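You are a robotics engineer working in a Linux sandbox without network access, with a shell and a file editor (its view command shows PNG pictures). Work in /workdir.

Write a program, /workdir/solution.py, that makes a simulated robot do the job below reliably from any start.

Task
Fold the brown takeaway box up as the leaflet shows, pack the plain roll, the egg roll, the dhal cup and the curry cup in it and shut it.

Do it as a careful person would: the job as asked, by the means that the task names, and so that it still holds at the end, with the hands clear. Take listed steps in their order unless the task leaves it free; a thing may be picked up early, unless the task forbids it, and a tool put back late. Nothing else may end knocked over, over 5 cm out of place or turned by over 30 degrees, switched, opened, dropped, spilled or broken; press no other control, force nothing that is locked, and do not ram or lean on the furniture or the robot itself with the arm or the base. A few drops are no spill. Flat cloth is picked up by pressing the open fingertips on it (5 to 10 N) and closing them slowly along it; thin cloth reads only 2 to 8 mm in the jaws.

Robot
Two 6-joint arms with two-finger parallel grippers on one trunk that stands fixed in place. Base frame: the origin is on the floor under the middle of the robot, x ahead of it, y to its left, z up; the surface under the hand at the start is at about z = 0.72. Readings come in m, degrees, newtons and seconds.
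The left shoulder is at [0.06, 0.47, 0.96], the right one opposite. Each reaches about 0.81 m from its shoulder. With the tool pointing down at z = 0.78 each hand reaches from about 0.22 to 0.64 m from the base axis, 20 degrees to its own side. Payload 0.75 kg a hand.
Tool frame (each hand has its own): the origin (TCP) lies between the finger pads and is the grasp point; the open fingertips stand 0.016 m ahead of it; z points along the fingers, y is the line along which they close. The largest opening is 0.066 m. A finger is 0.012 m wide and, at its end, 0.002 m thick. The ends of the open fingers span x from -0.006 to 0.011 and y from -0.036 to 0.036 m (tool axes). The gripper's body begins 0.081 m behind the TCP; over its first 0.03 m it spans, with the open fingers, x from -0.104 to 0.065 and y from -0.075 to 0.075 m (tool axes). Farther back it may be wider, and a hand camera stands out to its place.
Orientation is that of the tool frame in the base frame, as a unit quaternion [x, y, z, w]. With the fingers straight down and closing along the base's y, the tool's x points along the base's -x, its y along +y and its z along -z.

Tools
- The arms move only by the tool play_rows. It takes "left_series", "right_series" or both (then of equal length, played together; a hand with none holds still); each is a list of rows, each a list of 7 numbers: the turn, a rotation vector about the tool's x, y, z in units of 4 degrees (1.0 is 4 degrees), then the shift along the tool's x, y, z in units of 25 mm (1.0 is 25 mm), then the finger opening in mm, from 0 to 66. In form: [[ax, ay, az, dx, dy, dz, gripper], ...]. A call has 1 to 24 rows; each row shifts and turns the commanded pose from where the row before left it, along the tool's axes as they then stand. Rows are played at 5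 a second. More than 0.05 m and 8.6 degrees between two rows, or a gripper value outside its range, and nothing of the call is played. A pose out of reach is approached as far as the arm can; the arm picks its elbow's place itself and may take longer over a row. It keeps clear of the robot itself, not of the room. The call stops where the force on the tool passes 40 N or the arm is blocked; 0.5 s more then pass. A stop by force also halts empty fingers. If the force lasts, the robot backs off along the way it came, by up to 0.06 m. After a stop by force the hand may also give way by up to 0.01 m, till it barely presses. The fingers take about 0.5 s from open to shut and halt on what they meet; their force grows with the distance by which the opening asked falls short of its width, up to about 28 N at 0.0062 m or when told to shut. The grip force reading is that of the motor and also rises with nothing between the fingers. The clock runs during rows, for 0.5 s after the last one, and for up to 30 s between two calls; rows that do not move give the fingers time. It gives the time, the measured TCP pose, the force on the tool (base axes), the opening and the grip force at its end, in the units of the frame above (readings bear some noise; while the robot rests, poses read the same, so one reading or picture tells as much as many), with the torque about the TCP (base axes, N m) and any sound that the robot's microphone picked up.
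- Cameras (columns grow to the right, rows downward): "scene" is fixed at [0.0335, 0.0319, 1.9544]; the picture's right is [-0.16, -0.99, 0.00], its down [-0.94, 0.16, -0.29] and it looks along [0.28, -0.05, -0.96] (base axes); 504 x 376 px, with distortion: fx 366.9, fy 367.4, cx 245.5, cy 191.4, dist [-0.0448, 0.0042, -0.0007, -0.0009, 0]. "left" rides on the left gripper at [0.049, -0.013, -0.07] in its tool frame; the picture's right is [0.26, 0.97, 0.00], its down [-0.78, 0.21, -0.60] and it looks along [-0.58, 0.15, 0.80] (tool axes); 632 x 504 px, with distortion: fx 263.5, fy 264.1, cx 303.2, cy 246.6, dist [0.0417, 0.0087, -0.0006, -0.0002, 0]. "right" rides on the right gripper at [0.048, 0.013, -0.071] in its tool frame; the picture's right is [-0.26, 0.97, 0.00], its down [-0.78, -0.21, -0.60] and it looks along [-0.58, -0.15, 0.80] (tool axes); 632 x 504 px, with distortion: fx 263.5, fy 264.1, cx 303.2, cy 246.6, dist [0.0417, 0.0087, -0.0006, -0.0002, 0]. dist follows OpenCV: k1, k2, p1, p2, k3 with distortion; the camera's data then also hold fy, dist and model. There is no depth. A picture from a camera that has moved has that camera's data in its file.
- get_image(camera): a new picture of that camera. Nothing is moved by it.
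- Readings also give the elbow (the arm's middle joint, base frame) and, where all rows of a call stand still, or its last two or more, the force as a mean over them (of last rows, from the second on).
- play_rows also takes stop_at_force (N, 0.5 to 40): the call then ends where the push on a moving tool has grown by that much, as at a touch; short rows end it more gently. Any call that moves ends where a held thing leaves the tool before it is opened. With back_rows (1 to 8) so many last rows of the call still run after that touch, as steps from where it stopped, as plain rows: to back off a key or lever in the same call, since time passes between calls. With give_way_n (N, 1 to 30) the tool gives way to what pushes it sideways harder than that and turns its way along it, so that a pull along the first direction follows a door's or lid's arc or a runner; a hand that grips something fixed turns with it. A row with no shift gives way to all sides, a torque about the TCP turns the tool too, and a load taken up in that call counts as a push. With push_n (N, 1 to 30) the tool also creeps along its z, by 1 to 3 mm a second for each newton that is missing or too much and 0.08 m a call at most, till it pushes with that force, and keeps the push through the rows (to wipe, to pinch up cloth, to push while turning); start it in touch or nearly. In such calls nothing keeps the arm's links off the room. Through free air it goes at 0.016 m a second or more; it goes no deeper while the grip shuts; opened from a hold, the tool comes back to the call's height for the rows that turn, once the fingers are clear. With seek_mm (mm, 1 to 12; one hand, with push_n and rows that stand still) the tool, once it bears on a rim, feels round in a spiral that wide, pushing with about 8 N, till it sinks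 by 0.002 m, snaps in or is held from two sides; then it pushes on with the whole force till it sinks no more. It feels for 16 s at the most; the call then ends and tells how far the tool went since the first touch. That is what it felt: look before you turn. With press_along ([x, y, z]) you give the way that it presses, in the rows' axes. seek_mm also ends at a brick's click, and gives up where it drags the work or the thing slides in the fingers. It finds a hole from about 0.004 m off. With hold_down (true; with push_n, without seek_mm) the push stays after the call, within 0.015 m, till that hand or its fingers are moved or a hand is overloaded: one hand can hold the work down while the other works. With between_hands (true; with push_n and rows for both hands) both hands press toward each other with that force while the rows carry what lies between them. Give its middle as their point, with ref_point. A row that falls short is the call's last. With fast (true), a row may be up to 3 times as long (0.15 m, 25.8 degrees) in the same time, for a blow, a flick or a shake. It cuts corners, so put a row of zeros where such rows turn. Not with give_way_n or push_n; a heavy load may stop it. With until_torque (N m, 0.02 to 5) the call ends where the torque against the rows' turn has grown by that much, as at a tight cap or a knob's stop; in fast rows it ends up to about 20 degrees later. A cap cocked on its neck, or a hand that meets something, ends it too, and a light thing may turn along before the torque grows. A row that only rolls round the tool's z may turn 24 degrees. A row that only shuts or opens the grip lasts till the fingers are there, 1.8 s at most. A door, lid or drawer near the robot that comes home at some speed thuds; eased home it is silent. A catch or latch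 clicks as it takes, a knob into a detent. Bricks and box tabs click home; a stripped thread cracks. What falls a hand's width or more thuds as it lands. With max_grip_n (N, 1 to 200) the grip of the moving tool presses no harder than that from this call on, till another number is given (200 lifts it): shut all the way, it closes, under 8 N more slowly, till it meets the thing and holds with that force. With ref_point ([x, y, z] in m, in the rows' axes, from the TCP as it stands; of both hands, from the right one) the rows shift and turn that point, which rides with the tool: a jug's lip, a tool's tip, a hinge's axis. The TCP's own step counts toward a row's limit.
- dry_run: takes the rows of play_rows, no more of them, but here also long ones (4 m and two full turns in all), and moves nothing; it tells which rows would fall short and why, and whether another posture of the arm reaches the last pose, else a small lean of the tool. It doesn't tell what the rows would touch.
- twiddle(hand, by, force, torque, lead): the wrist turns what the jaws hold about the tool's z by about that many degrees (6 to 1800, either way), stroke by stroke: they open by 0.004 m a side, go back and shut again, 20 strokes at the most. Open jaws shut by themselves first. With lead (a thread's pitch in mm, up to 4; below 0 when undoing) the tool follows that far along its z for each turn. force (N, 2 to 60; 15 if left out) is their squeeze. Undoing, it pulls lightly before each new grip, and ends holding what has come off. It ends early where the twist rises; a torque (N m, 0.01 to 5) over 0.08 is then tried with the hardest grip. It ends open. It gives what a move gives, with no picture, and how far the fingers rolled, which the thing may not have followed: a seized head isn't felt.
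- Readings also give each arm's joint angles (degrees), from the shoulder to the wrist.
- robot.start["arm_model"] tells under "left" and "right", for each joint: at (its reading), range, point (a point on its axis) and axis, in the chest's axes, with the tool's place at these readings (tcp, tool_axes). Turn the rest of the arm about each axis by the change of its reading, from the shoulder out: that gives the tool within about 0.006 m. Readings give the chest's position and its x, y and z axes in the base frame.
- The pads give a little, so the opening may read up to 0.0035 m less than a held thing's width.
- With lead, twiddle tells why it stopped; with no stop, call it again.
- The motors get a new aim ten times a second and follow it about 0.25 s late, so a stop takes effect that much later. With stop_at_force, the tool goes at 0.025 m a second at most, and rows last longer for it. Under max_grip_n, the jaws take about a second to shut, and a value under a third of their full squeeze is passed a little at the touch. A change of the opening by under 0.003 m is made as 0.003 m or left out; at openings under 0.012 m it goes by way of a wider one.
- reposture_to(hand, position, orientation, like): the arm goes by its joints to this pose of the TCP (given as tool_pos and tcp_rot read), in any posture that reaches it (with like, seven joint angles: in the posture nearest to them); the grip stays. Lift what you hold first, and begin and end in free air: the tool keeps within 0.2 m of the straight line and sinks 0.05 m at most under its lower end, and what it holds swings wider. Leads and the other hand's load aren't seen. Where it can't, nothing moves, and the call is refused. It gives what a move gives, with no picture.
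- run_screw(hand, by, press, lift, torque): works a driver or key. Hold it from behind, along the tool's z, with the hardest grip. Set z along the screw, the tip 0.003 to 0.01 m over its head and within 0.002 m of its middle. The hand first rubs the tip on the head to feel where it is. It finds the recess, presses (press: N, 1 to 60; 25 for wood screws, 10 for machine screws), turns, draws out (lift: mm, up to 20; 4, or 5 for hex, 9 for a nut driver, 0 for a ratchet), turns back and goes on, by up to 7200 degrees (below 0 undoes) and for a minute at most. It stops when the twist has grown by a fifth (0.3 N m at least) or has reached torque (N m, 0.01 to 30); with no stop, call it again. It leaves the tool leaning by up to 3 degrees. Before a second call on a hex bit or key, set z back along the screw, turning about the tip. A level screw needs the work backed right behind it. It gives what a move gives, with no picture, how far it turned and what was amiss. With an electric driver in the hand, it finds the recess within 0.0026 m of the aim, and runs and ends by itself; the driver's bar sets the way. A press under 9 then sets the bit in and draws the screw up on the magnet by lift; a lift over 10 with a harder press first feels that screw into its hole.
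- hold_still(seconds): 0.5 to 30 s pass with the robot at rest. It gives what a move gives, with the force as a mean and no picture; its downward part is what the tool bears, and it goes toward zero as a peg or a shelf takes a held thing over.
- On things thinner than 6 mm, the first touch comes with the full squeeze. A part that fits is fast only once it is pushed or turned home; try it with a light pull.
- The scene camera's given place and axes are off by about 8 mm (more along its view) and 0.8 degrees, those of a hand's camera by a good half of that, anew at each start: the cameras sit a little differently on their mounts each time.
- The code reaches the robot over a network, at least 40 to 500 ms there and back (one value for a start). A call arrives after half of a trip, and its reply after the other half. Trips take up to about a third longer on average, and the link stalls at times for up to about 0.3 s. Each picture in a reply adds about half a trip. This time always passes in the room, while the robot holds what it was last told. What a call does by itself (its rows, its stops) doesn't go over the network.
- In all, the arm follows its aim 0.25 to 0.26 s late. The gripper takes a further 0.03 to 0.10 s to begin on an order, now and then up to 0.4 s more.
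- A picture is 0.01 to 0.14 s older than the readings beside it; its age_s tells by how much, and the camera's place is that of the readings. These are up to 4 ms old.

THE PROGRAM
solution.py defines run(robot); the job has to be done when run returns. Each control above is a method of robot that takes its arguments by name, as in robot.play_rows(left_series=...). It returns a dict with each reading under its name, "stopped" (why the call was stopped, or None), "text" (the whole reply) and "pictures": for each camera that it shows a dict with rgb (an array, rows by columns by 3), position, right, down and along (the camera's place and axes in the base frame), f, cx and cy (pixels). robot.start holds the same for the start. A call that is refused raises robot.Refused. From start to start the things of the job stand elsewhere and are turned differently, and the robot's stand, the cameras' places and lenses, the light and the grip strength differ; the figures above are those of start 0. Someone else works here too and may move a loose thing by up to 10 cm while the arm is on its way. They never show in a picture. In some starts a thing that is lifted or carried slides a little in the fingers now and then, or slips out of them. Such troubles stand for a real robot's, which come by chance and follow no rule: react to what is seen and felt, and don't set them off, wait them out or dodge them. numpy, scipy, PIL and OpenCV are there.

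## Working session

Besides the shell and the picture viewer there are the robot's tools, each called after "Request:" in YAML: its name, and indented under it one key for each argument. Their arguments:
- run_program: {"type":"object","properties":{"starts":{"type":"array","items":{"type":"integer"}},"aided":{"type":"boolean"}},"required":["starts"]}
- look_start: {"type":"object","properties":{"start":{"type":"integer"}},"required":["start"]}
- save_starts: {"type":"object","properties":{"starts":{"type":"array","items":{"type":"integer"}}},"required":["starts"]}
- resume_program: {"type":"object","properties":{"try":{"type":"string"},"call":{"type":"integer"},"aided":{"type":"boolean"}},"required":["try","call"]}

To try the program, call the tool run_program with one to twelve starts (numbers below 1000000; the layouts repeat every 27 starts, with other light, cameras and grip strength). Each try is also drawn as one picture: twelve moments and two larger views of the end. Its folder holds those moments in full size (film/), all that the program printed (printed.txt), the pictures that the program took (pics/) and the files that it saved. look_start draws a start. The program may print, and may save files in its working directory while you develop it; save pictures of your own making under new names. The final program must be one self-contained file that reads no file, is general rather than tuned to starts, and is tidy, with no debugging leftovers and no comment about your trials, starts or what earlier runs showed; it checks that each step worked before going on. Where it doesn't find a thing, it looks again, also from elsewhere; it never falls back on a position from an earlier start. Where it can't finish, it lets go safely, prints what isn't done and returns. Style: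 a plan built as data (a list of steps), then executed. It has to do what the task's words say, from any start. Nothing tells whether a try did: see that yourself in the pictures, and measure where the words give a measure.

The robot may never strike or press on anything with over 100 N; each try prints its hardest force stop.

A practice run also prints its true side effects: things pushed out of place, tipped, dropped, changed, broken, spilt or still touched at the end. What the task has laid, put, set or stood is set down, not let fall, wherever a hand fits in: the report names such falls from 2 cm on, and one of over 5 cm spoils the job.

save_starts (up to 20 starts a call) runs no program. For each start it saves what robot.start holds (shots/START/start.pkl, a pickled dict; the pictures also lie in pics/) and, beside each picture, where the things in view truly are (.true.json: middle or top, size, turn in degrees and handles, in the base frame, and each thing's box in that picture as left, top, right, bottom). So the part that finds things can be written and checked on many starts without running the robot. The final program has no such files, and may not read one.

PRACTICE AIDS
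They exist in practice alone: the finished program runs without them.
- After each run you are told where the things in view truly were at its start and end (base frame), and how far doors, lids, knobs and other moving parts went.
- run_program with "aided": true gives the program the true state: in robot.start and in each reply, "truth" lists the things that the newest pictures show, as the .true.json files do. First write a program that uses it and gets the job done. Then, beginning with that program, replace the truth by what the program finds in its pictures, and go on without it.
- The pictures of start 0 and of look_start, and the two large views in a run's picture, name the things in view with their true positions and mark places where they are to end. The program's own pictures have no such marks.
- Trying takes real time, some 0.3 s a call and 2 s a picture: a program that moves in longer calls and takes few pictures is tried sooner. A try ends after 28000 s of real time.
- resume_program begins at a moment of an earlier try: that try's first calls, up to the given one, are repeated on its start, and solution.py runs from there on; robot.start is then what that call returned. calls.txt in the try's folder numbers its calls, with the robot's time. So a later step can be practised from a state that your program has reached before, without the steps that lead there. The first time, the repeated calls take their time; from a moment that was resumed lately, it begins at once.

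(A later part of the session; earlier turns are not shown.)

```bash
cd /workdir && cat src/i_pack.py src/e_find.py src/d_track.py
```

```text
# ---------------------------------------------------------------- moving the box

def food_rim(name, T):
    """Points round a thing's outline."""
    size = (ROLL if "roll" in name else CUP) / 2
    a = np.radians(np.arange(0, 360, 15))
    ring = np.c_[np.cos(a), np.sin(a), 0 * a]
    return apply(T, (np.clip(1.3 * ring, -1, 1) if "roll" in name else ring) * size)


def in_box(rig, point):
    x, y, _ = apply(inverse(rig.belief.box()), point)
    return abs(x) < HALF_WIDTH and abs(y) < HALF_DEPTH


def good_place(rig, x, y, front):
    """Where both arms reach the box well: square, safely on the table, at that x and y or, if that is more, `front` from the food."""
    x = max(x, rig.edge + 0.118)
    rims = [food_rim(name, T) for name, T in rig.food.items() if not in_box(rig, T[:3, 3])]
    return on_table(x, max([y] + [py + front for rim in rims for px, py, _ in rim if abs(px - x) < 0.11]), 0, TABLE + CARD / 2)


def bring_box(rig, x=0.415, y=0.24, front=0.21, slack=1.0):
    """Slides the box to a good place by one of its upright walls."""
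    target = good_place(rig, x, y, front)
    off = gap(target, rig.belief.box()) + (0, 0.0045, 0, 0, 0, 0)
    walls = ["front wall"] if locked(rig) else [name for name in ("left side", "right side") if flap_angle(rig, name) > 60]
    if not walls or np.abs(off[[0, 1, 5]] / (0.016, 0.02, 0.1)).max() < slack:
        return

    def grasp(box, name, side, pitch, height=0.0):
        wall = inverse(rig.belief.box()) @ hinge(rig, name)
        middle = (np.interp(height, [0, 0.012], [0.02, 0.04]) / np.tan(np.radians(flap_angle(rig, name))) - 0.0033 * locked(rig), 0, 0.032 + height)
        return box @ wall @ tip_at(turn(X_AXIS, pitch) @ tool_axes(-UP, side * X_AXIS), middle)

    options = [(name, side, pitch) for pitch in (0, 15, -15) for name in walls for side in (1, -1)]
    hold = rig.choose(HAND, options, lambda hold: [grasp(box, *hold, height) for box in (rig.belief.box(), target) for height in (0.05, 0)])
    rig.travel(HAND, grasp(rig.belief.box(), *hold, 0.05), 0.04, 0.18 if flap_angle(rig, "back wall") > 20 else 0.11)
    rig.look(HAND)
    box = rig.belief.box()
    rig.play(HAND, [grasp(box, *hold, height) for height in (0.04, 0.025, 0.012, 0.004, 0)], 0.036)
    rig.trim(HAND)
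    rig.play(HAND, [grasp(box, *hold)] * 4, 0, max_grip_n=200)
    if not 0.001 < rig.width(HAND) < 0.014:
        raise Trouble("the wall is not in the fingers")
    rig.play(HAND, [grasp(T, *hold) for T in line(box, target, 0.012, 3.0)] + [grasp(target, *hold)] * 2, 0)
    rig.belief.place_box(on_table(*target[:2, 3], yaw_of(target)), 0.005, 2)
    rig.play(HAND, [grasp(target, *hold, height) for height in (0, 0, 0, 0.012, 0.03, 0.055)], [0.012, 0.025, 0.03, 0.036, 0.045, OPEN])
    rig.review()


# ---------------------------------------------------------------- packing

PLACES = {"plain roll": (0.052, 0.002), "egg roll": (-0.052, 0.002), "dhal cup": (0.0, -0.025), "curry cup": (0.0, 0.035)}
GENTLE_GRIP, HOVER, FOUND = 4.0, 0.068, 0.31
PALM = list(product((-0.104, 0.065), (-0.075, 0.075), [-0.081]))  # corners of the gripper's body
STAND = 0.19  # how far ahead the robot's own stand reaches


def other(hand):
    return HANDS[hand == HANDS[0]]


def width_of(name):
    return (ROLL if "roll" in name else CUP)[0]


def holding(name, spin, pitch, lean, along):
    """The tool's frame in that of a thing that it holds."""
    height, depth = (0.0135, 0.005) if "roll" in name else (0.025, 0.012)
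    return tip_at(turn(UP, spin) @ turn(Y_AXIS, lean) @ pointing(Y_AXIS, 90 - pitch), (0, along, height + 0.0002 * abs(lean)), TIP - UP * depth)


def clearance(rig, name, points):
    """How far points stand from the other food and from the box's walls."""
    gaps = [0.05]
    for neighbour, T in rig.food.items():
        if neighbour != name:
            x, y, z = np.abs(apply(inverse(T), points)).T
            aside = np.hypot(x, np.maximum(y - 0.042, 0)) - 0.021 if "roll" in neighbour else np.hypot(x, y) - CUP[0] / 2
            gaps += list(np.maximum(aside, z - CUP[2]))
    x, y, z = np.abs(apply(inverse(rig.belief.box()), points)).T
    return min(gaps + list(np.maximum(np.abs(np.maximum(x - HALF_WIDTH, y - HALF_DEPTH + 0.003)) - 0.003, z - WALL)))


def finger_room(rig, name, T):
    """The clearance of the fingers round a thing, with the tool at this pose."""
    fingers = [TIP + (x * (0.005 + 0.2 * up), side * (width_of(name) / 2 + 0.005 + 0.42 * up), -up)
               for x in (-1, 1) for side in (-1, 1) for up in (0, 0.015, 0.04)]
    return clearance(rig, name, apply(T, fingers))


def holds(rig, name, steepest):
    """The ways to take a thing where it lies, leaning by no more than that; the upright and roomy ones first."""
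    def cost(way):
        return np.abs(way) @ (0, 1, 2, 3000) - 5000 * min(finger_room(rig, name, rig.food[name] @ holding(name, *way)), 0.005)

    pitches = [pitch for pitch in (0, 8, -8, 15, -15, 22, 29, 36) if pitch <= steepest]
    if "cup" in name:
        return sorted(product(range(0, 360, 15), pitches, [0], [0]), key=cost)
    return sorted(product((0, 180), pitches, (0, 5, -5, 10, -10, 14, -14), (0, 0.015, -0.015) if steepest > 15 else [0]), key=cost)


def reaches(rig, hand, *poses):
    if min(apply(T, PALM)[:, 0].min() for T in poses) < STAND:
        return False
    return rig.posture(hand, [raised(T, height) for T in poses for height in (0, HOVER)])[1] > 3.5


def into_box(rig, name):
    """The left hand, its way to take a thing and the thing's frame in the box, or None where it can't."""
    for way in holds(rig, name, 15):
        T = holding(name, *way)
        if abs(way[2]) < 6 and reaches(rig, HAND, rig.food[name] @ T):
            for spin in (0, 180) if "roll" in name else (120, 60, -120, -60):
                place = on_table(*PLACES[name], spin - way[0], CARD / 2)
                if reaches(rig, HAND, rig.food[name] @ T, rig.belief.box() @ place @ T):
                    return HAND, way, place, True
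    return None


def into_reach(rig, name):
    """A hand, its way to take a thing, and a free place from which the left hand can then take it."""
    here, box = rig.food[name], rig.belief.box()
    places = [on_table(x, y, yaw, TABLE) for x in np.arange(rig.edge + 0.04, 0.56, 0.02)
              for y in np.arange(-0.1, box[1, 3] - HALF_DEPTH - 0.02, 0.02) for yaw in range(0, 360, 30)
              if np.linalg.norm((x, y) - SHOULDERS[HAND][:2]) < 0.585]
    places = [T for T in places if food_rim(name, T)[:, 0].min() > rig.edge + 0.015 and clearance(rig, name, food_rim(name, T)) > 0.012]
    places.sort(key=lambda T: np.linalg.norm(gap(here, T) * (1, 1, 0, 0, 0, 0.03)))
    for way in holds(rig, name, 36):
        hold = holding(name, *way)
        for hand in HANDS:
            if reaches(rig, hand, here @ hold):
                for T in places:
                    if reaches(rig, hand, T @ hold) and finger_room(rig, name, T @ hold) > 0.004 and reaches(rig, hand, here @ hold, T @ hold):
                        return hand, way, T, False
    raise Trouble(f"no hand reaches the {name}")


def see_food(rig, camera, picture, name, centre, reach, most=FOUND):
    """Notes where a picture shows a thing, and tells whether it does."""
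    T, misfit = find_food(picture, rig.eye(camera, picture), name, centre, reach, rig.belief.box())
    known = rig.food.pop(name, T)
    if "cup" in name or T[:3, 0] @ known[:3, 0] < 0:
        T = T @ frame(turn(UP, yaw_of(known) - yaw_of(T) if "cup" in name else 180))
    if misfit < most:
        rig.food[name] = T
    return misfit < most


def seek_food(rig, names):
    """Looks for things through the hands' cameras, from one place after another. Returns those that are still missing."""
    middle = rig.belief.box()[:2, 3]
    for hand, place, distance in (("right", (0.45, -0.06), 0.34), (HAND, (0.45, 0.04), 0.3), (HAND, middle, 0.25),
                                  ("right", (0.34, -0.06), 0.25), ("right", (0.56, -0.06), 0.25), (HAND, middle + (0.1, 0), 0.34)):
        way = np.r_[place - SHOULDERS[hand][:2], 0]
        rig.park(other(hand))
        rig.view(hand, np.r_[place, TABLE], [(way, elevation, distance) for elevation in (95, 85, 75, 65, 55, 45)])
        picture = rig.picture(hand)
        names = [name for name in names if not see_food(rig, hand, picture, name, (0.45, 0.1), 0.32)]
        if not names:
            break
    rig.park("right")
    return names


def take(rig, hand, name, way):
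    """Looks at a thing from above and closes the fingers round it. Tells whether it lay as expected and is held."""
    hold, expected = holding(name, *way), rig.food[name]
    rig.travel(hand, raised(expected @ hold, HOVER), OPEN, 0.12)
    if not see_food(rig, hand, rig.picture(hand), name, expected[:2, 3], 0.11):
        return False
    if np.abs(gap(expected, rig.food[name]) / (0.02, 0.02, 1, 1, 1, 0.2)).max() > 1:
        return False
    T, opening = rig.food[name] @ hold, min(width_of(name) + (0.01 if in_box(rig, expected[:3, 3]) else 0.016), OPEN)
    rig.play(hand, [raised(T, height) for height in (0.055, 0.042, 0.032, 0.026)], opening)
    rig.trim(hand)
    rig.play(hand, [raised(T, height) for height in (0.018, 0.01, 0.004, 0)], opening)
    rig.grip(hand, 0, 8, max_grip_n=GENTLE_GRIP)
    if not grips(rig, hand, name):
        release(rig, hand, name, T)
    return grips(rig, hand, name)


def grips(rig, hand, name):
    return rig.opening[hand] == 0 and -0.012 < rig.width(hand) - width_of(name) < 0.005


def lower(rig, hand, T):
    rig.play(hand, [raised(T, height) for height in (HOVER, 0.055, 0.042, 0.034)], carrying=True)
    rig.trim(hand)
    rig.play(hand, [raised(T, height) for height in (0.027, 0.02, 0.013, 0.007, 0.003, 0, -0.001)], carrying=True)


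def release(rig, hand, name, T):
    rig.play(hand, [raised(T, height) for height in (0, 0, 0, 0.004, 0.012, 0.025, 0.045, HOVER, HOVER)], [width_of(name) + 0.007] * 7 + [OPEN] * 2)


def picture_past(rig, name, way):
    """A picture of the left hand's camera in which the thing that it holds counts as hidden."""
    picture, T = rig.picture(HAND), inverse(holding(name, *way) @ rig.belief.mounts[HAND])
    rims = np.vstack([food_rim(name, T @ frame(p=UP * height)) for height in (0.005, CUP[2])])
    hull = cv2.convexHull(np.round(picture.project(rims)).astype(np.int32))
    picture.hide(cv2.fillConvexPoly(np.zeros(picture.grey.shape, np.uint8), hull, 1))
    return picture


def carry(rig, hand, name, way, place, boxed):
    """Moves a thing to a place, which is given in the box's frame if it is to be boxed. If that fails, it is put back."""
    def goal():
        return rig.belief.box() @ place if boxed else place

    rig.park(other(hand))
    if not take(rig, hand, name, way):
        return
    hold = holding(name, *way)
    origin = rig.food[name] @ hold
    try:
        rig.play(hand, [raised(origin, height) for height in (0.004, 0.012, 0.025, 0.04, 0.055, HOVER)], carrying=True)
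        if boxed:
            rig.travel(hand, raised(rig.belief.box() @ on_table(0, 0, yaw_of(place)) @ hold, 0.11), clear=HOVER, carrying=True)
            rig.belief.unsettle(0.003, 1)
            rig.look(hand, picture=picture_past(rig, name, way))
        rig.travel(hand, raised(goal() @ hold, HOVER), clear=HOVER, carrying=True)
        lower(rig, hand, goal() @ hold)
    except Trouble:
        rig.grip(hand, 0, 5)
        if not grips(rig, hand, name):  # it has slipped out of the fingers
            rig.go(hand, raised(rig.aimed(hand), 0.04), OPEN)
            del rig.food[name]
            return
        rig.travel(hand, raised(origin, HOVER), clear=HOVER + 0.015)
        lower(rig, hand, origin)
        release(rig, hand, name, origin)
        raise
    rig.food[name] = goal()
    release(rig, hand, name, goal() @ hold)
    see_food(rig, hand, rig.picture(hand), name, goal()[:2, 3], 0.04, FOUND + 0.08)


def packed(rig, name):
    off = gap(rig.belief.box() @ on_table(*PLACES[name], 0), rig.food[name])
    return abs(off[0]) < 0.009 and abs(off[1]) < 0.012 and ("cup" in name or abs(np.sin(off[5])) < 0.15)


def pack(rig, name):
    """Puts a thing in its place in the box, by way of a place on the table where the left hand does not reach it."""
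    for _ in range(8):
        if name not in rig.food and seek_food(rig, [name]):
            raise Trouble(f"the {name} is nowhere to be seen")
        if packed(rig, name):
            return
        hand, way, place, boxed = into_box(rig, name) or into_reach(rig, name)
        carry(rig, hand, name, way, place, boxed)
    raise Trouble(f"the {name} does not lie in its place")


# ---------------------------------------------------------------- finding things by their colours

# Colours are warmth and redness beyond those of the table.
WHITE, BROWN, CRUST, YELLOW, RED = (-0.01, 0.0), (0.16, 0.04), (0.205, 0.06), (0.45, 0.07), (0.19, 0.15)
FOOD = {"plain roll": WHITE, "egg roll": YELLOW, "dhal cup": CRUST, "curry cup": RED}
ROLL, CUP = np.array([0.042, 0.115, 0.027]), np.array([0.051, 0.051, 0.028])
FARTHEST = 0.67  # no hand reaches things that lie farther ahead


def grid(xs, ys):
    return np.stack(np.meshgrid(xs, ys, indexing="ij"), axis=-1)


def food_marks(name, ground):
    """Points of a thing on ground of that colour, the colours that may show at them, and how much they count. A roll lies along y."""
    x, y = grid(*[np.arange(-0.068, 0.0681, 0.002)] * 2).reshape(-1, 2).T
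    if "cup" in name:
        r, points = np.hypot(x, y), np.c_[x, y, np.full(len(x), CUP[2])]
        return [(points[r < 0.0175], [WHITE], 0.3), (points[(r > 0.0185) & (r < 0.0252)], [FOOD[name]], 0.5),
                (points[(r > 0.028) & (r < 0.035)], [ground, BROWN] + [CRUST] * (ground == BROWN), 0.2)]
    points = np.c_[x, y, ROLL[2] / 2 * (1 + np.sqrt(np.maximum(0, 1 - (x / 0.021) ** 2 - (y / 0.0575) ** 8)))]
    beyond = np.maximum(np.abs(x) - 0.021, np.abs(y) - 0.0575)
    lettered = (np.abs(x) < 0.007) & (np.abs(y) < 0.018)
    return [(points[(beyond < 0) & (np.abs(y) < 0.025) & ~lettered], [FOOD[name]], 0.3),
            (points[(beyond < -0.001) & (y > 0.027)], [CRUST], 0.225), (points[(beyond < -0.001) & (y < -0.027)], [CRUST], 0.225),
            (points[(beyond > 0.002) & (beyond < 0.009)], [ground], 0.25)]


def box_marks(angles, eye):
    """The same for the box at these fold angles; the eye is given in the box's frame."""
    frames, flat = panel_frames(angles), grid(np.arange(-0.15, 0.15, 0.005), np.arange(-0.2, 0.34, 0.005)).reshape(-1, 2)
    flat = np.c_[flat, np.zeros(len(flat))]
    card = np.vstack([apply(frames[name], flat[covers(name, flat[:, :2])]) for name in PANELS])
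    around = np.vstack([posed(frames, EDGE_PANEL, EDGE_POINT + EDGE_OUT * step) for step in (0.006, 0.012, 0.018)])
    return [(card, [BROWN], 0.5), (around[np.isinf(first_hit(frames, eye, around - eye))], [WHITE], 0.5)]


class TopView:
    """A square of the table in a picture, as seen from above, with a margin around it."""
< truncated lines 299-301 >
...ABLE + height
        steps = np.arange(-reach - margin, reach + margin + 1e-6, step)
        self.places = grid(centre[0] + steps, centre[1] + steps)
        self.beyond = np.abs(grid(steps, steps)).max(axis=2) > reach
        self.pixels, self.shown = self.trace(self.places)
        colours, self.bright = np.dstack([picture.warmth, picture.redness]), None
        self.colours = colours - np.float32(self.tint(colours))

    def tint(self, colours):
        """The table's colour in that picture of this camera which showed most of it."""
        pixels, shown = self.trace(grid(np.arange(0.3, 0.7, 0.005), np.arange(-0.22, 0.55, 0.005)))
        seen = sample(colours, pixels)[shown]
        if len(seen) > 10:
            low, high = np.percentile(seen[:, 0], (10, 40))
            self.picture.tints.append((len(seen), *np.median(seen[(seen[:, 0] >= low) & (seen[:, 0] <= high)], axis=0)))
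        return max(self.picture.tints, default=(0, 0, 0))[1:]

    def trace(self, places):
        """The pixels of these places, and which of them show."""
        points = apply(inverse(self.eye), np.dstack([places, np.full(places.shape[:2], self.level)]))
        pixels = self.picture.project(points)
        return pixels, self.picture.inside(pixels) & (points[..., 2] > 0.03) & (sample(self.picture.hidden, pixels) < 0.01)

    def unlike(self, colours):
        """For each pixel of the picture, how far it is from these colours, from 0 to 1."""
        def far(colour):
            shade = 0 if self.bright is None or colour not in (BROWN, CRUST) else self.bright - (colour == CRUST)
            strength = np.clip(self.colours @ np.float32(colour) / np.dot(colour, colour), 1, 1.6)[..., None]
            return (((self.colours - strength * colour) / (max(0.14, colour[0] / 2.5), 0.08)) ** 2).sum(axis=2) + shade ** 2

        return np.where(self.picture.hidden > 0, 0.5, np.minimum(np.min([far(colour) for colour in colours], axis=0), 1)).astype(np.float32)

    def find(self, marks, yaws, floor=0.0):
        """The frame at which the marks fit best, and their misfit from 0 to 1."""
        maps = [self.unlike(colours) for _, colours, _ in marks]
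        flat = [np.where(self.shown, sample(image, self.pixels), 0.5).astype(np.float32) - 0.5 for image in maps]
        middle, eye = np.r_[self.places.mean(axis=(0, 1)), TABLE + floor], self.eye[:3, 3]
        half = int(max(np.linalg.norm(points, axis=1).max() for points, _, _ in marks) / self.step * 1.5)
        best = (np.inf,)
        for yaw in yaws:
            misfit = 1.0 * self.beyond
            for (points, _, weight), image in zip(marks, flat):
                rays = apply(on_table(*middle[:2], yaw, middle[2]), points) - eye
                cells = (eye + rays * (self.level - eye[2]) / rays[:, 2:] - middle)[:, :2] / self.step
                kernel = np.zeros((2 * half + 1, 2 * half + 1), np.float32)
                np.add.at(kernel, tuple(np.clip(np.round(cells).astype(int) + half, 0, 2 * half).T), weight / len(points))
                misfit = misfit + cv2.filter2D(image, -1, kernel, borderType=cv2.BORDER_CONSTANT)
            best = min(best, (misfit.min(), *self.places.reshape(-1, 2)[misfit.argmin()], yaw))

        def misfits(place):
            T = inverse(self.eye) @ on_table(*place, TABLE + floor)
            groups = [self.picture.project(apply(T, points)) for points, _, _ in marks]
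            return [np.where(self.picture.inside(pixels), sample(image, pixels[None])[0], 0.5).mean() for pixels, image in zip(groups, maps)]

        def misfit(place):
            return np.dot(misfits(place), [weight for _, _, weight in marks])

        place, moves = np.array(best[1:]), np.diag([1, 1, 1000 * (len(yaws) > 1)])
        for size in np.repeat([0.003, 0.0015, 0.0007, 0.0003], 4):
            place = min(place + size * np.vstack([np.zeros(3), moves, -moves]), key=misfit)
        return on_table(*place, TABLE + floor), max(misfit(place), max(misfits(place)) - 0.35)


def labelled(picture, eye, name, T):
    """Whether a thing that lay there would have letters on its label, and the label be brighter than the ground if it is white."""
    def shades(points):
        return sample(picture.grey, picture.project(apply(inverse(eye) @ T, points))[None])

    letters = grid(np.arange(-0.007, 0.0071, 0.001), np.arange(-0.014, 0.0141, 0.001)).reshape(-1, 2)
    ink, paper = np.percentile(shades(np.c_[letters, np.full(len(letters), ROLL[2])]), (10, 90))
    label, *_, ground = [np.median(shades(points)) for points, _, _ in food_marks(name, WHITE)]
    return ink < 0.85 * paper and (name == "egg roll" or label > 1.08 * ground)


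def find_food(picture, eye, name, centre, reach, box):
    """Where a thing shows best that near a place, on the table or in the box, and its misfit."""
    view, yaws = TopView(picture, eye, centre, reach, height=0.022, margin=0.07), range(0, 180, 10) if "roll" in name else [0]
    outside = (np.abs((view.places - box[:2, 3]) @ box[:2, :2]) - (HALF_WIDTH, HALF_DEPTH)).max(axis=2)
    beyond, found = view.beyond | (view.places[..., 0] > FARTHEST), [(box, 1.0)]

    def search(barred, ground, floor):
        view.beyond = beyond | barred
        for _ in range(3):
            if view.beyond.all():
                return
            T, misfit = view.find(food_marks(name, ground), yaws, floor)
            plain = not labelled(picture, eye, name, T)
            found.append((T, misfit + 0.15 * plain))
            if misfit > 0.3 or not plain:
                return
            view.beyond |= np.linalg.norm(view.places - T[:2, 3], axis=2) < 0.03

    search(outside < 0.015, WHITE, 0.0)
    inside = view.shown & (outside < -0.01)
    if inside.any():  # in the box, crust differs from card only by its brightness
        dim = np.percentile(sample(picture.grey, view.pixels)[inside], 25)
        view.bright = np.clip(np.log((picture.grey + 5) / (dim + 5)) / 0.4 - 0.5, 0, 1)
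        search(outside > -0.015, BROWN, CARD)
    return min(found, key=lambda fit: fit[1])


def near_edge(picture, eye):
    """How far ahead of the robot the table begins."""
    view = TopView(picture, eye, (0.42, 0.2), 0.235)
    shade = np.log(sample(picture.grey, view.pixels) + 10)
    bare = view.shown & (sample(view.colours[..., 0], view.pixels) < 0.08)
    steps = (np.clip((shade[6:] - shade[:-6]) / 0.15, 0, 1) * bare[6:]).sum(axis=1) / (bare[6:].sum(axis=1) + 20)
    steps = steps[:len(steps) // 2]
    return view.places[3 + np.flatnonzero(steps > 0.7 * steps.max())[-1], 0, 0] - 0.005


# ---------------------------------------------------------------- the fingers in a hand's own picture

TIP = np.array([0.0038, 0.0, 0.016])  # middle of the fingertips' ends in the tool's frame
MOUNT_DOUBT = np.r_[0.003, 0.003, 0.0055, np.radians([0.3, 0.3, 0.3])]


def finger_edges(opening):
    """Points on the fingers' outline as their own camera sees it, and the outline's direction there."""
    points, ways = [], []
    for side in (-1, 1):
        corners = np.array([(-0.0168, 0.004, -0.03), (-0.0012, -0.0001, 0.016), (0.0088, -0.0001, 0.016),
                            (0.0088, 0.0014, 0.016), (0.0137, 0.0117, -0.008)])
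        corners[:, 1] = side * (corners[:, 1] + opening / 2)
        for a, b, shares in ((0, 1, np.linspace(0.05, 0.95, 14)), (1, 2, np.linspace(0.2, 0.8, 6)),
                             (3, 4, np.linspace(0.1, 0.95, 10))):
            points += [corners[a] + (corners[b] - corners[a]) * share for share in shares]
            ways += [unit(corners[b] - corners[a]) * side] * len(shares)
    return np.array(points), np.array(ways)


def find_mount(picture, mount, opening):
    """The camera's true frame on the tool, from the open fingers, and the misfit in pixels."""
    points, ways = finger_edges(opening)
    six = np.zeros(6)

    def pixels(six, points=points):
        return picture.project(apply(inverse(mount @ nudge(six)), points))

    for reach in (40, 25, 10, 4, 3):
        at = pixels(six)
        across = unit(pixels(six, points + ways * 1e-4) - at)[:, ::-1] * (1, -1)
        steps = np.arange(-reach, reach + 0.1, 0.5)
        shade = sample(np.minimum(picture.grey, 100) if reach > 5 else picture.grey,
                       at[:, None] + across[:, None] * steps[:, None])
        offset, strength = peak(np.gradient(shade, axis=1), steps)
        found = at + across * offset[:, None]
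        for _ in range(3):
            miss = ((pixels(six) - found) * across).sum(axis=1)
            J = np.stack([((pixels(six + step) - pixels(six)) * across).sum(axis=1) / 1e-6
                          for step in np.eye(6) * 1e-6], axis=1)
            weight = (strength > 3) / (1 + (5 * miss / reach) ** 2) / (0.75 if reach < 5 else 12)
            six = six - np.linalg.solve(J.T @ (J * weight[:, None]) + np.diag(MOUNT_DOUBT ** -2),
                                        J.T @ (weight * miss) + six / MOUNT_DOUBT ** 2)
    return mount @ nudge(six), float(np.mean(np.minimum(np.abs(miss), 3)))


def finger_mask(picture, mount, opening):
    """Where a hand's fingers stand in its own picture."""
    mask = np.zeros(picture.grey.shape, np.uint8)
    for side in (-1, 1):
        corners = np.array([(-0.0012, 0, 0.016), (0.0088, 0, 0.016), (0.0088, 0.0014, 0.016), (0.0137, 0.0117, -0.008),
                            (0.016, 0.03, -0.03), (0.016, 0.035, -0.055), (-0.04, 0.004, -0.085), (-0.04, 0.06, -0.085)])
        corners[:, 1] = side * (corners[:, 1] + opening / 2)
        cv2.fillConvexPoly(mask, cv2.convexHull(picture.project(apply(inverse(mount), corners)).astype(np.int32)), 1)
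    return mask


# ---------------------------------------------------------------- the box in a picture

def covers(name, points):
    """Which points of the flat blank lie on this panel."""
    def within(loop):
        a, b = loop[:, None, :2], np.roll(loop, -1, axis=0)[:, None, :2]
        spans = (a[..., 1] > points[:, 1]) != (b[..., 1] > points[:, 1])
        rise = np.where(b[..., 1] == a[..., 1], 1, b[..., 1] - a[..., 1])
        cross = a[..., 0] + (points[:, 1] - a[..., 1]) * (b[..., 0] - a[..., 0]) / rise
        return (spans & (points[:, 0] < cross)).sum(axis=0) % 2 == 1
    on = within(OUTLINES[name])
    return on & ~within(SLOTS[0]) & ~within(SLOTS[1]) if name == "floor" else on


def edge_samples(spacing=0.005):
    """Points along the panels' edges: panel, place, direction of the edge, the way out of the card, and whether it is cut."""
    rows = []
    for index, name in enumerate(PANELS):
        for loop in [OUTLINES[name]] + (SLOTS if name == "floor" else []):
            for a, b in zip(loop, np.roll(loop, -1, axis=0)):
                length = np.linalg.norm(b - a)
                if length > 0.008:
                    way, count = (b - a) / length, int(round(length / spacing))
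                    rows += [[index, *(a + (b - a) * share), *way, way[1], -way[0], 0.0] for share in (np.arange(count) + 0.5) / count]
    rows = np.array(rows)
    cut = ~np.any([covers(name, rows[:, 1:3] + rows[:, 7:9] * 0.0008) for name in PANELS], axis=0)
    return rows[:, 0].astype(int), rows[:, 1:4], rows[:, 4:7], rows[:, 7:10], cut


EDGE_PANEL, EDGE_POINT, EDGE_WAY, EDGE_OUT, EDGE_CUT = edge_samples()
EDGE_FLUTED = EDGE_CUT & (np.abs(EDGE_WAY[:, 1]) > 0.7)  # cuts across the flutes show as dark, dashed lines
HANGS_ON = np.zeros((len(PANELS), len(CREASES)), bool)
for _k, _name in enumerate(CREASES):
    HANGS_ON[_k + 1] = HANGS_ON[list(PANELS).index(PANELS[_name][0])]
    HANGS_ON[_k + 1, _k] = True


def first_hit(frames, eye, rays):
    """For rays from the eye, in the box's frame: how many of their lengths away the card is."""
    depth = np.full(len(rays), np.inf)
    for name in PANELS:
        back = inverse(frames[name])
        origin, ways = apply(back, eye), rays @ back[:3, :3].T
        t = -origin[2] / np.where(np.abs(ways[:, 2]) < 1e-9, 1e-9, ways[:, 2])
        hit = (t > 0) & (t < depth) & covers(name, origin[:2] + ways[:, :2] * t[:, None])
        depth[hit] = t[hit]
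    return depth


def posed(frames, panels, vectors, weight=1.0):
    """Points (or directions, with weight 0) of the flat blank, carried along with their panels."""
    F = np.array([frames[name] for name in PANELS])[panels]
    return np.einsum("nij,nj->ni", F[:, :3, :3], vectors) + weight * F[:, :3, 3]


class Outline:
    """Where the edges of the box are to show in a picture: against the background, or as fluted cuts."""

    def __init__(self, picture, view, frames, among):
        index = np.flatnonzero(among)
        panel, eye = EDGE_PANEL[index], inverse(view)[:3, 3]
        middle = posed(frames, panel, EDGE_POINT[index])
        way, out = posed(frames, panel, EDGE_WAY[index], 0), posed(frames, panel, EDGE_OUT[index], 0)
        distance = np.linalg.norm(middle - eye, axis=1)
        aside = unit(np.cross(way, middle - eye))
        aside *= np.where((aside * out).sum(axis=1) < 0, -1, 1)[:, None]
        thickness = (out * (eye - middle)).sum(axis=1) * CARD * picture.f[0] / distance ** 2  # of the cut, in pixels
        fluted = EDGE_FLUTED[index] & (thickness > 1.8) & (out[:, 2] > 0.3)
        fluted &= first_hit(frames, eye, middle + out * 0.002 - eye) > 1
        face = np.sign((np.cross(out, way) * aside).sum(axis=1)) * ~fluted
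        flat = EDGE_POINT[index] + UP * (face * CARD / 2)[:, None]
        points = posed(frames, panel, flat)
        beside = distance * 0.006 + 0.0012 * ~EDGE_CUT[index] + CARD / 2 * fluted
        clear = np.isinf(first_hit(frames, eye, points + aside * beside[:, None] - eye))
        at = picture.project(apply(view, points))
        along = (picture.project(apply(view, points + way * 1e-4)) - at) * 10 + 1e-9  # pixels for a millimetre
        across = unit(along)[:, ::-1] * (1, -1)
        across *= np.sign(((picture.project(apply(view, points + aside * 1e-4)) - at) * across).sum(axis=1))[:, None]
        use = (fluted | clear) & (apply(view, points)[:, 2] > 0.03) & picture.inside(at, 4)
        use &= sample(picture.hidden, at[None])[0] < 0.01
        self.picture, self.index, self.flat, self.fluted = picture, index[use], flat[use], fluted[use]
        self.at, self.along, self.across = at[use], along[use], across[use]
        self.rim, self.clear = (thickness / 2 * fluted)[use], (clear & ~(fluted & (thickness > 5)))[use]

    def evidence(self, steps):
        """How clearly each edge shows that many pixels outward of its place; 1 is clear."""
        picture, line = self.picture, self.at[:, None] + self.across[:, None] * steps[:, None]
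        ridge = np.mean([sample(picture.flutes, line + self.along[:, None] * mm) for mm in (-3, -1.5, 0, 1.5, 3)], axis=0)
        inner, outer = [sample(picture.warmth, line + (self.across * (self.rim + side)[:, None])[:, None]) for side in (-1.5, 1.5)]
        shown = (sample(picture.hidden, line) < 0.01) & picture.inside(line)
        return np.maximum(ridge / 0.25 * self.fluted[:, None], (inner - outer) / 0.08 * self.clear[:, None]) * shown
```

```bash
cd /workdir && cat src/b_kin.py ed.py mk.py devrig.py sm.py | head -260
```

```text
# ---------------------------------------------------------------- the arms' geometry

SHOULDERS = {"left": np.array([0.06, 0.47, 0.96]), "right": np.array([0.06, -0.47, 0.96])}
UPPER_ARM, FOREARM, HAND_LENGTH = np.array([0.06, 0.0, 0.3]), 0.3, 0.2
JOINT_RANGES = np.radians([[-175, 175], [-104, 70], [20, 178], [-175, 175], [4, 126], [-175, 175]])  # elbow and wrist stay bent
HAND_TO_TOOL = np.array([[0.0, 0, 1], [0, 1, 0], [-1, 0, 0]])
X_AXIS, Y_AXIS = np.eye(3)[:2]


def joints_of(reading, hand):
    """The six joint angles in radians, counted alike for both arms."""
    q = np.radians(np.delete(reading[hand + "_joint angles"], 2))
    return q * ([-1, 1, 1, -1, 1, -1] if hand == "left" else 1)


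def links(hand, q):
    """The tool's frame, and a point and the direction of each joint's axis."""
    steps = [(SHOULDERS[hand], UP, q[0]), (np.zeros(3), Y_AXIS, q[1]), (UPPER_ARM, Y_AXIS, q[2] - np.pi / 2),
             (FOREARM * X_AXIS, X_AXIS, q[3]), (np.zeros(3), Y_AXIS, q[4]), (np.zeros(3), X_AXIS, q[5])]
    R, p, points, axes = np.eye(3), np.zeros(3), [], []
    for offset, axis, angle in steps:
        p = p + R @ offset
        points.append(p)
        axes.append(R @ axis)
        R = R @ rotation(axis * angle)
    return frame(R @ HAND_TO_TOOL, p + R[:, 0] * HAND_LENGTH), np.array(points), np.array(axes)


def jacobian(hand, q):
    T, points, axes = links(hand, q)
    return np.vstack([np.cross(axes, T[:3, 3] - points).T, axes.T])


def solve_joints(hand, T, near):
    """The joint angles for a tool frame that lie nearest to those given, or None beyond the reach."""
    wrist = T[:3, 3] - HAND_LENGTH * T[:3, 2] - SHOULDERS[hand]
    out, upper = np.hypot(wrist[0], wrist[1]), np.linalg.norm(UPPER_ARM)
    span = np.hypot(out, wrist[2])
    if not 0.05 < span < upper + FOREARM - 1e-4:
        return None
    at_shoulder = np.arccos((upper ** 2 + span ** 2 - FOREARM ** 2) / (2 * upper * span))
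    at_elbow = np.arccos((upper ** 2 + FOREARM ** 2 - span ** 2) / (2 * upper * FOREARM))
    lean = np.arctan2(UPPER_ARM[0], UPPER_ARM[2])
    swing = np.arctan2(wrist[1], wrist[0])
    shoulder = np.pi / 2 - np.arctan2(wrist[2], out) - at_shoulder - lean
    elbow = np.pi - at_elbow + lean
    W = (rotation(UP * swing) @ rotation(Y_AXIS * (shoulder + elbow - np.pi / 2))).T @ T[:3, :3] @ HAND_TO_TOOL.T
    q = np.array([swing, shoulder, elbow, np.arctan2(W[1, 0], -W[2, 0]),
                  np.arccos(np.clip(W[0, 0], -1, 1)), np.arctan2(W[0, 1], W[0, 2])])
    return near + (q - near + np.pi) % (2 * np.pi) - np.pi


def joint_room(q):
    """Degrees left to the nearest joint limit; those to a straight wrist count less."""
    if q is None:
        return -180.0
    return float(np.degrees(np.minimum((q - JOINT_RANGES[:, 0]) * (1, 1, 1, 1, 0.625, 1), JOINT_RANGES[:, 1] - q).min()))


def tool_axes(along, across):
    """The tool's axes from the direction of the fingers and, roughly, that of its y."""
    z = unit(along)
    y = unit(np.asarray(across, float) - z * (z @ across))
    return np.c_[np.cross(y, z), y, z]
def sub(path, *pairs):
    path='/workdir/'+path; s=open(path).read()
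    for a,b in zip(pairs[::2],pairs[1::2]):
        assert s.count(a)>=1,(path,a)
        s=s.replace(a,b)
    open(path,'w').write(s)
"""mk.py [dev] [NAME=VALUE ...] [run:call] [extra.py] -> solution.py"""
import glob,sys,pickle
def source():
    return ''.join(open(f).read() for f in sorted(glob.glob('/workdir/src/[a-y]_*.py')))
if __name__=='__main__':
    s=source()
    if sys.argv[1:]:
        s+=open('/workdir/devrig.py').read()
        for a in sys.argv[1:]:
            if '=' in a: s+=a+'\n'
            elif ':' in a:
                r,n=a.split(':'); r,_,st=r.partition('/'); d=sorted(glob.glob(f'/workdir/runs/{int(r):03d}_start{st or chr(42)}'))[0]; log=pickle.load(open(d+'/log.pkl','rb')); n=int(n)
                s+='RESUME=%r\nRESUME_AT=%d\nFIRST=%d\n'%(log[n-1]['state'],n,(log[n] if n<len(log) else log[n-1])['step']); print(d,s[-9:])
            elif a.endswith('.py'): s+=open(a).read()
    open('/workdir/solution.py','w').write(s)


# ================================================================ development wrapper
import pickle, builtins, copy, traceback, sys as _sys, time as _time
def print(*a, **k):
    with open('out.txt', 'a') as f: builtins.print(*a, file=f, **k)
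np.set_printoptions(precision=4, suppress=True, linewidth=200)
BOXN = 'brown takeaway box'
def short(n): return ''.join(w[0] for w in n.split()).upper() if n != 'lid' else 'lid'
def ints(v, s=1): return ','.join('%d' % round(x * s) for x in v)
class Spy:
    """Logs every call; keeps the newest truth of each thing."""
    def __init__(s, robot):
        s.r = robot; s.start = robot.start; s.Refused = robot.Refused; s.log = []; s.truth = {}; s.fresh = set(); s.rig = None; s.step = 0; s.shown = {}; s.pending = None; s.take(robot.start)
    def take(s, r):
        s.fresh = set()
        for t in r.get('truth') or []: s.truth[t['name']] = t; s.fresh.add(t['name'])
    def flush(s):
        if s.log and s.log[-1]['kind'] != 'old' and 'state' not in s.log[-1]: s.log[-1]['state'] = s.state()
        if s.pending:
            e, s.pending, rig = s.pending, None, s.rig; out = ''
            Bi = inverse(rig.belief.box())
            for h in HANDS:
                if h + '_series' in e['kw']:
                    out += f" {h[0]} {ints(apply(Bi @ rig.tool(h), TIP), 1000)} e{ints(Bi[:3, :3] @ rig.miss(h), 1000)} F{ints(Bi[:3, :3] @ rig.force(h))} w{1000 * rig.width(h):.1f}/{rig.reading[h + '_gripper_force']:.0f}"
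            if e['kind'] != 'pic': print(f"#{len(s.log)} {e['tag']}{out} |{s.tstate()}", *e['extra'])
    def __getattr__(s, name):
        def call(**kw):
            s.flush()
            f = _sys._getframe(1); tags = []
            while f.f_code.co_name not in ('stepper', 'run', 'test', '<module>'):
                if not (isinstance(f.f_locals.get('self'), Rig) and f.f_code.co_name not in ('travel', 'park')): tags.append(f.f_code.co_name)
                last = f; f = f.f_back
            r = getattr(s.r, name)(**kw); s.take(r)
            e = dict(kind=name, kw=kw, r={k: v for k, v in r.items() if k != 'pictures'}, tag='<'.join(tags[:2]), step=s.step, extra=[])
            if name == 'get_image':
                c = kw['camera']; e.update(kind='pic', cam=c, pic=r['pictures'][c], q=None if c == 'scene' else s.rig.joints(c), before=copy.deepcopy(vars(s.rig.belief)), fits=[])
            else:
                e['extra'] = ['>> ' + l[:110] for l in r['text'].split('\n') if not l.startswith(('left_', 'right_', 'chest', 't:', 'stop', 'left joints', 'right joints'))] + (['>> ' + r['stopped'][:110]] if r['stopped'] else [])
            s.log.append(e); s.pending = e; return r
        return call
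    def state(s):
        d = {k: v for k, v in vars(s.rig).items() if k not in ('robot', 'belief')}
        d['reading'] = {k: v for k, v in d['reading'].items() if k not in ('pictures', 'truth', 'arm_model')}
        return pickle.dumps((d, vars(s.rig.belief), s.truth))
    def ang(s, n): return s.truth.get(BOXN + ' ' + n, {}).get('now', np.nan)
    def tstate(s):
        out = ''
        for k, t in sorted(s.truth.items()):
            v = np.array([t['now']]) if 'now' in t and k.startswith(BOXN) else np.r_[np.array(t['centre']) * 1000, t['yaw'], t['tilt']] if k == BOXN or k in FOOD else None
            if v is not None and np.abs(v - s.shown.get(k, 0)).max() > 1.9:
                s.shown[k] = v; out += f" {short(k[19:]) if 'now' in t else 'box' if k == BOXN else short(k)}={ints(v if len(v) == 1 or v[4] else v[:4] if k in FOOD else v[[0, 1, 3]])}"
        return out
_see_box, _fit, _see_food, _run = Belief.see_box, Sight.fit, see_food, run
def _fit2(self, *a):
    m = _fit(self, *a)
    if a[0] == (10, 6, 3, 3) and m - 0.02 * (SPY.match >= 0) > SPY.match: SPY.match = m - 0.02 * (SPY.match >= 0); SPY.sight = self
    return m
def _see_box2(w, camera, picture, q, reach, least):
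    moved = [k for k in CREASES if w.doubt(k) > UNSURE]; SPY.match = -1; before = copy.deepcopy(vars(w)); ok = _see_box(w, camera, picture, q, reach, least); t = SPY.truth.get(BOXN); x = SPY.sight.x; A = w.angles(x); B = w.box(x)
    SPY.log[-1].get('fits', []).append((before, moved, reach))
    print(f"#{len(SPY.log)} LOOK {camera[0]} m{SPY.match:.2f}{'' if ok else ' BAD'} at {ints(B[:2, 3], 1000)},{yaw_of(B):.0f}", *([f"err {ints(B[:2, 3] - t['centre'][:2], 1000)},{yaw_of(B) - t['yaw']:.1f}"] if t else []),
          *[f'{short(k)}={v:.0f}({SPY.ang(k):.0f}){chr(63) * int(ok and w.doubt(k) > 4)}' for k, v in A.items() if k in moved or (abs(v - SPY.ang(k)) > 3.5 and BOXN + ' ' + k in SPY.fresh)])
    return ok
_find_food = find_food
def find_food(picture, eye, name, *a):
    T, m = _find_food(picture, eye, name, *a); t = SPY.truth.get(name)
    print(f"#{len(SPY.log)} FOOD {name} m{m:.2f} at {ints(T[:2, 3], 1000)},{yaw_of(T):.0f}", *([f"err {ints(T[:2, 3] - t['centre'][:2], 1000)},{((yaw_of(T) - t['yaw'] + 90) % 180 - 90) * ('roll' in name):.0f}"] if t else []))
    return T, m
Belief.see_box, Sight.fit = _see_box2, _fit2
_Rig = Rig
class Rig(_Rig):
    def __init__(self, spy):
        if 'RESUME' in globals():
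            d, b, truth = pickle.loads(RESUME); spy.truth = {**truth, **spy.truth}
            self.tints = {}; vars(self).update(d); self.robot = spy; self.belief = Belief(); vars(self.belief).update(b); self.belief.angles()['inner wall'] > 85 and self.belief.lock(LOCKED); spy.log = [dict(kind='old')] * RESUME_AT
        else: _Rig.__init__(self, spy)
        spy.rig = self
class Enough(Exception): pass
def run(robot):
    global SPY, PLAN
    SPY = Spy(robot); t0 = _time.time(); count = {}
    def wrap(k, title, action):
        def stepper(rig, *a):
            SPY.flush(); SPY.step = k; count[k] = count.get(k, 0) + 1
            if k > globals().get('LAST', 99) or count[k] > globals().get('TRIES', 99): raise Enough
            print(f'== {k} {title} (after #{len(SPY.log)}, {_time.time() - t0:.0f}s)')
            try: return action(rig, *a)
            except Trouble:
                SPY.flush()
                if count[k] >= globals().get('TRIES', 99): print('!!', traceback.format_exc().split('\n')[-2]); raise Enough
                raise
        return stepper
    PLAN = [(t, wrap(k, t, f), *a) for k, (t, f, *a) in enumerate(PLAN) if k >= globals().get('FIRST', 0)]
    try: test(Rig(SPY)) if 'test' in globals() else _run(SPY)
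    except Enough: pass
    except Exception: print(traceback.format_exc())
    SPY.flush(); print(f'== end (after #{len(SPY.log)}, {_time.time() - t0:.0f}s)', ' '.join(f'{short(k)}={SPY.ang(k):.0f}' for k in CREASES))
    for k, e in enumerate(SPY.log[:-1]):
        if e['kind'] == 'pic' and SPY.log[k + 1]['kind'] == 'pic' and 0: e.pop('state', None)
    pickle.dump(SPY.log, open('log.pkl', 'wb'))
"""sm.py [runs...] : compact per-step summary; sm.py run step[-step] : details"""
import sys,glob,os,re
def finds(r):
    r,_,s=r.partition('/'); return sorted(glob.glob(f'/workdir/runs/{int(r):03d}_start{s or "*"}'),key=lambda d:int(d.split('start')[1]))
def find(r): return finds(r)[0]
def lines(d): return open(d+'/out.txt').read().split('\n')
a=sys.argv[1:]
if len(a)>=2 and (a[1].startswith('s') or a[1].startswith('c')):
    d=find(a[0]); lo,_,hi=a[1][1:].partition('-'); lo=int(lo); hi=int(hi or lo); step=-1; n=0
    for l in lines(d):
        m=re.match(r'== (\d+)',l)
        if m: step=int(m.group(1))
        m=re.match(r'#(\d+)',l)
        if m: n=int(m.group(1))
        if lo<=(step if a[1][0]=='s' else n)<=hi and not(len(a)>2 and re.search(a[2],l)): print(re.sub(r'stopped in |; the commanded pose.*|\(left hand\)|<fold_flap|<fold_ear|<pack','',l)[:190])
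else:
    for d in [d for r in a for d in finds(r)]:
        out=[]; L=lines(d)
        for l in L:
            m=re.match(r'== (\d+) .*#(\d+)',l)
            if m: out.append(f'{m.group(1)}@{m.group(2)}')
            elif l.startswith('== end') : out.append('\n   '+l[3:])
            elif 'BAD' in l: out.append('['+' '.join(l.split()[:5:2])+']')
            elif '>>' in l and 'left the tool' not in l and 'click' not in l: out.append('['+l.split()[0]+l[l.index('>>')+2:][:70]+']')
            elif l and not l.startswith('#'): out.append('\n   '+l[:200].replace('<run_path>.',''))
        print(os.path.basename(d),' '.join(out))
```

```bash
cd /workdir && for k in 46 30; do grep -nE "^[a-z].*: |^!!|^== |^The box|^Not done|Traceback" runs/078_start$k/out.txt | tail -22; done; python3 sm.py 78/46 s23-27 | grep -E "FOOD|==|!!" | head -60
```

```text
341:== 14 fold the wall top and the inner wall over (after #323, 1060s)
403:== 15 check the back ears (after #384, 1224s)
408:== 16 set the box square (after #388, 1235s)
409:== 17 fold the right lid wing up (after #388, 1235s)
472:fold the right lid wing up: the box does not show as it should
477:== 17 fold the right lid wing up (after #450, 1455s)
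478:== 18 move the box away from the left shoulder (after #450, 1455s)
491:== 19 fold the left lid wing up (after #461, 1493s)
538:== 20 fold the lid flap up (after #506, 1671s)
565:== 21 set the box square (after #532, 1790s)
578:== 22 fold the back wall up (after #543, 1832s)
593:== 23 look for the food (after #556, 1899s)
614:== 24 pack the plain roll (after #572, 1943s)
628:== 25 pack the egg roll (after #585, 1979s)
654:== 26 pack the dhal cup (after #610, 2044s)
670:== 27 pack the curry cup (after #625, 2085s)
687:pack the curry cup: the curry cup is nowhere to be seen
692:== 27 pack the curry cup (after #645, 2126s)
708:pack the curry cup: the curry cup is nowhere to be seen
713:== 27 pack the curry cup (after #664, 2165s)
729:!! <run_path>.Trouble: the curry cup is nowhere to be seen
730:== end (after #679, 2198s) RS=89 LS=89 RFE=90 LFE=90 RBE=89 LBE=87 FW=90 WT=82 IW=97 BW=34 lid=-1 RLW=19 LLW=96 LF=52
296:== 10 check the front ears (after #281, 948s)
301:== 11 set the box square (after #285, 959s)
309:== 12 fold the front wall up (after #292, 976s)
323:== 13 bring the box near the right arm (after #304, 1029s)
331:== 14 fold the wall top and the inner wall over (after #311, 1046s)
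396:== 15 check the back ears (after #374, 1224s)
401:== 16 set the box square (after #378, 1235s)
413:== 17 fold the right lid wing up (after #388, 1261s)
539:fold the right lid wing up: the right lid wing does not stay up
544:== 17 fold the right lid wing up (after #508, 1699s)
635:== 18 move the box away from the left shoulder (after #590, 2029s)
647:move the box away from the left shoulder: the box does not show as it should
652:== 18 move the box away from the left shoulder (after #604, 2075s)
653:== 19 fold the left lid wing up (after #604, 2075s)
696:== 20 fold the lid flap up (after #646, 2234s)
759:== 21 set the box square (after #705, 2497s)
764:set the box square: the box does not show as it should
771:== 21 set the box square (after #714, 2529s)
776:set the box square: the box does not show as it should
783:== 21 set the box square (after #723, 2555s)
788:!! <run_path>.Trouble: the box does not show as it should
789:== end (after #726, 2568s) RS=89 LS=89 RFE=90 LFE=90 RBE=90 LBE=86 FW=90 WT=80 IW=99 BW=-0 lid=0 RLW=19 LLW=96 LF=53
== 23 look for the food (after #556, 1899s)
#559 FOOD plain roll m0.38 at 503,35,112 err 85,18,20
#559 FOOD egg roll m0.17 at 599,59,91 err 1,0,1
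#559 FOOD dhal cup m0.08 at 305,-13,0 err 0,1,-0
#559 FOOD curry cup m0.43 at 277,89,0 err 2,-3,-0
#562 FOOD plain roll m0.07 at 411,15,92 err -7,-2,-0
#562 FOOD curry cup m0.51 at 411,37,0 err 136,-55,-0
#564 FOOD curry cup m0.58 at 271,99,0 err -4,7,-0
#567 FOOD curry cup m0.63 at 383,211,0 err 108,119,-0
#569 FOOD curry cup m0.59 at 426,42,0 err 151,-50,-0
#572 FOOD curry cup m0.60 at 407,-7,0 err 132,-99,-0
== 24 pack the plain roll (after #572, 1943s)
#574 FOOD plain roll m0.09 at 412,16,91 err -6,-1,-1
#585 FOOD plain roll m0.24 at 465,225,1 err -5,0,0
== 25 pack the egg roll (after #585, 1979s)
#587 FOOD egg roll m0.20 at 594,57,89 err -4,-2,-1
#596 FOOD egg roll m0.19 at 484,78,90 err -6,-1,0
#599 FOOD egg roll m0.09 at 484,77,90 err -6,-2,-0
#610 FOOD egg roll m0.18 at 358,221,2 err -5,0,1
== 26 pack the dhal cup (after #610, 2044s)
#613 FOOD dhal cup m0.04 at 299,-14,0 err -6,0,-0
#625 FOOD dhal cup m0.08 at 412,195,0 err -4,1,-0
== 27 pack the curry cup (after #625, 2085s)
#628 FOOD curry cup m0.44 at 277,87,0 err 2,-5,-0
#631 FOOD curry cup m0.60 at 572,97,0 err 297,5,-0
#633 FOOD curry cup m0.44 at 271,102,0 err -4,10,-0
#636 FOOD curry cup m0.61 at 641,-203,0 err 366,-295,-0
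#638 FOOD curry cup m0.59 at 630,-169,0 err 355,-261,-0
#641 FOOD curry cup m0.49 at 355,272,0 err 80,180,-0
== 27 pack the curry cup (after #645, 2126s)
#647 FOOD curry cup m0.44 at 278,88,0 err 3,-4,-0
#650 FOOD curry cup m0.60 at 576,95,0 err 301,3,-0
#652 FOOD curry cup m0.58 at 270,101,0 err -5,9,-0
#655 FOOD curry cup m0.60 at 210,95,0 err -65,3,-0
#657 FOOD curry cup m0.59 at 627,-165,0 err 352,-257,-0
#660 FOOD curry cup m0.49 at 356,275,0 err 81,183,-0
== 27 pack the curry cup (after #664, 2165s)
#666 FOOD curry cup m0.44 at 278,88,0 err 3,-4,-0
#669 FOOD curry cup m0.61 at 275,-44,0 err 0,-136,-0
#671 FOOD curry cup m0.59 at 270,105,0 err -5,13,-0
#674 FOOD curry cup m0.60 at 209,96,0 err -66,4,-0
#676 FOOD curry cup m0.59 at 629,-168,0 err 354,-260,-0
#679 FOOD curry cup m0.49 at 354,272,0 err 79,180,-0
!! <run_path>.Trouble: the curry cup is nowhere to be seen
== end (after #679, 2198s) RS=89 LS=89 RFE=90 LFE=90 RBE=89 LBE=87 FW=90 WT=82 IW=97 BW=34 lid=-1 RLW=19 LLW=96 LF=52
```

```bash
cd /workdir && cat pics.py && python3 pics.py 78/46 2 1 559 564 628 633
```

```text
"""pics.py run_dir cols scale n1 n2 ... : montage of logged pictures (rotated upright), optional crop via CROP env"""
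import sys,os,glob,pickle,cv2,numpy as np
d=sys.argv[1]
if d=='last': d=max(glob.glob('/workdir/runs/*'),key=os.path.getmtime)
elif not os.path.exists(d): r,_,s=d.partition('/'); d=sorted(glob.glob(f'/workdir/runs/{int(r):03d}_start{s or chr(42)}'))[0]
log=pickle.load(open(d+'/log.pkl','rb')); cols=int(sys.argv[2]); sc=float(sys.argv[3])
ns=[int(a) for a in sys.argv[4:]] or [k+1 for k,e in enumerate(log) if e['kind']=='pic']
ims=[]
for n in ns:
    e=log[n-1]; im=e['pic']['rgb'][:,:,::-1]
    if 'CROP' in os.environ: x0,y0,x1,y1=map(int,os.environ['CROP'].split(',')); im=im[y0:y1,x0:x1]
    if e['cam']!='scene': im=cv2.rotate(im,cv2.ROTATE_180)
    im=cv2.resize(np.ascontiguousarray(im),None,fx=sc,fy=sc,interpolation=cv2.INTER_CUBIC if sc>1 else cv2.INTER_AREA)
    cv2.putText(im,f"{n} {e['cam'][0]} {e['tag']}",(3,14),0,0.5,(0,255,255),1); ims.append(im)
h=max(i.shape[0] for i in ims); w=max(i.shape[1] for i in ims); M=np.zeros((-(-len(ims)//cols)*h,cols*w,3),np.uint8)
for k,i in enumerate(ims): M[k//cols*h:k//cols*h+i.shape[0],k%cols*w:k%cols*w+i.shape[1]]=i
cv2.imwrite('/workdir/v/a.png',M)
```

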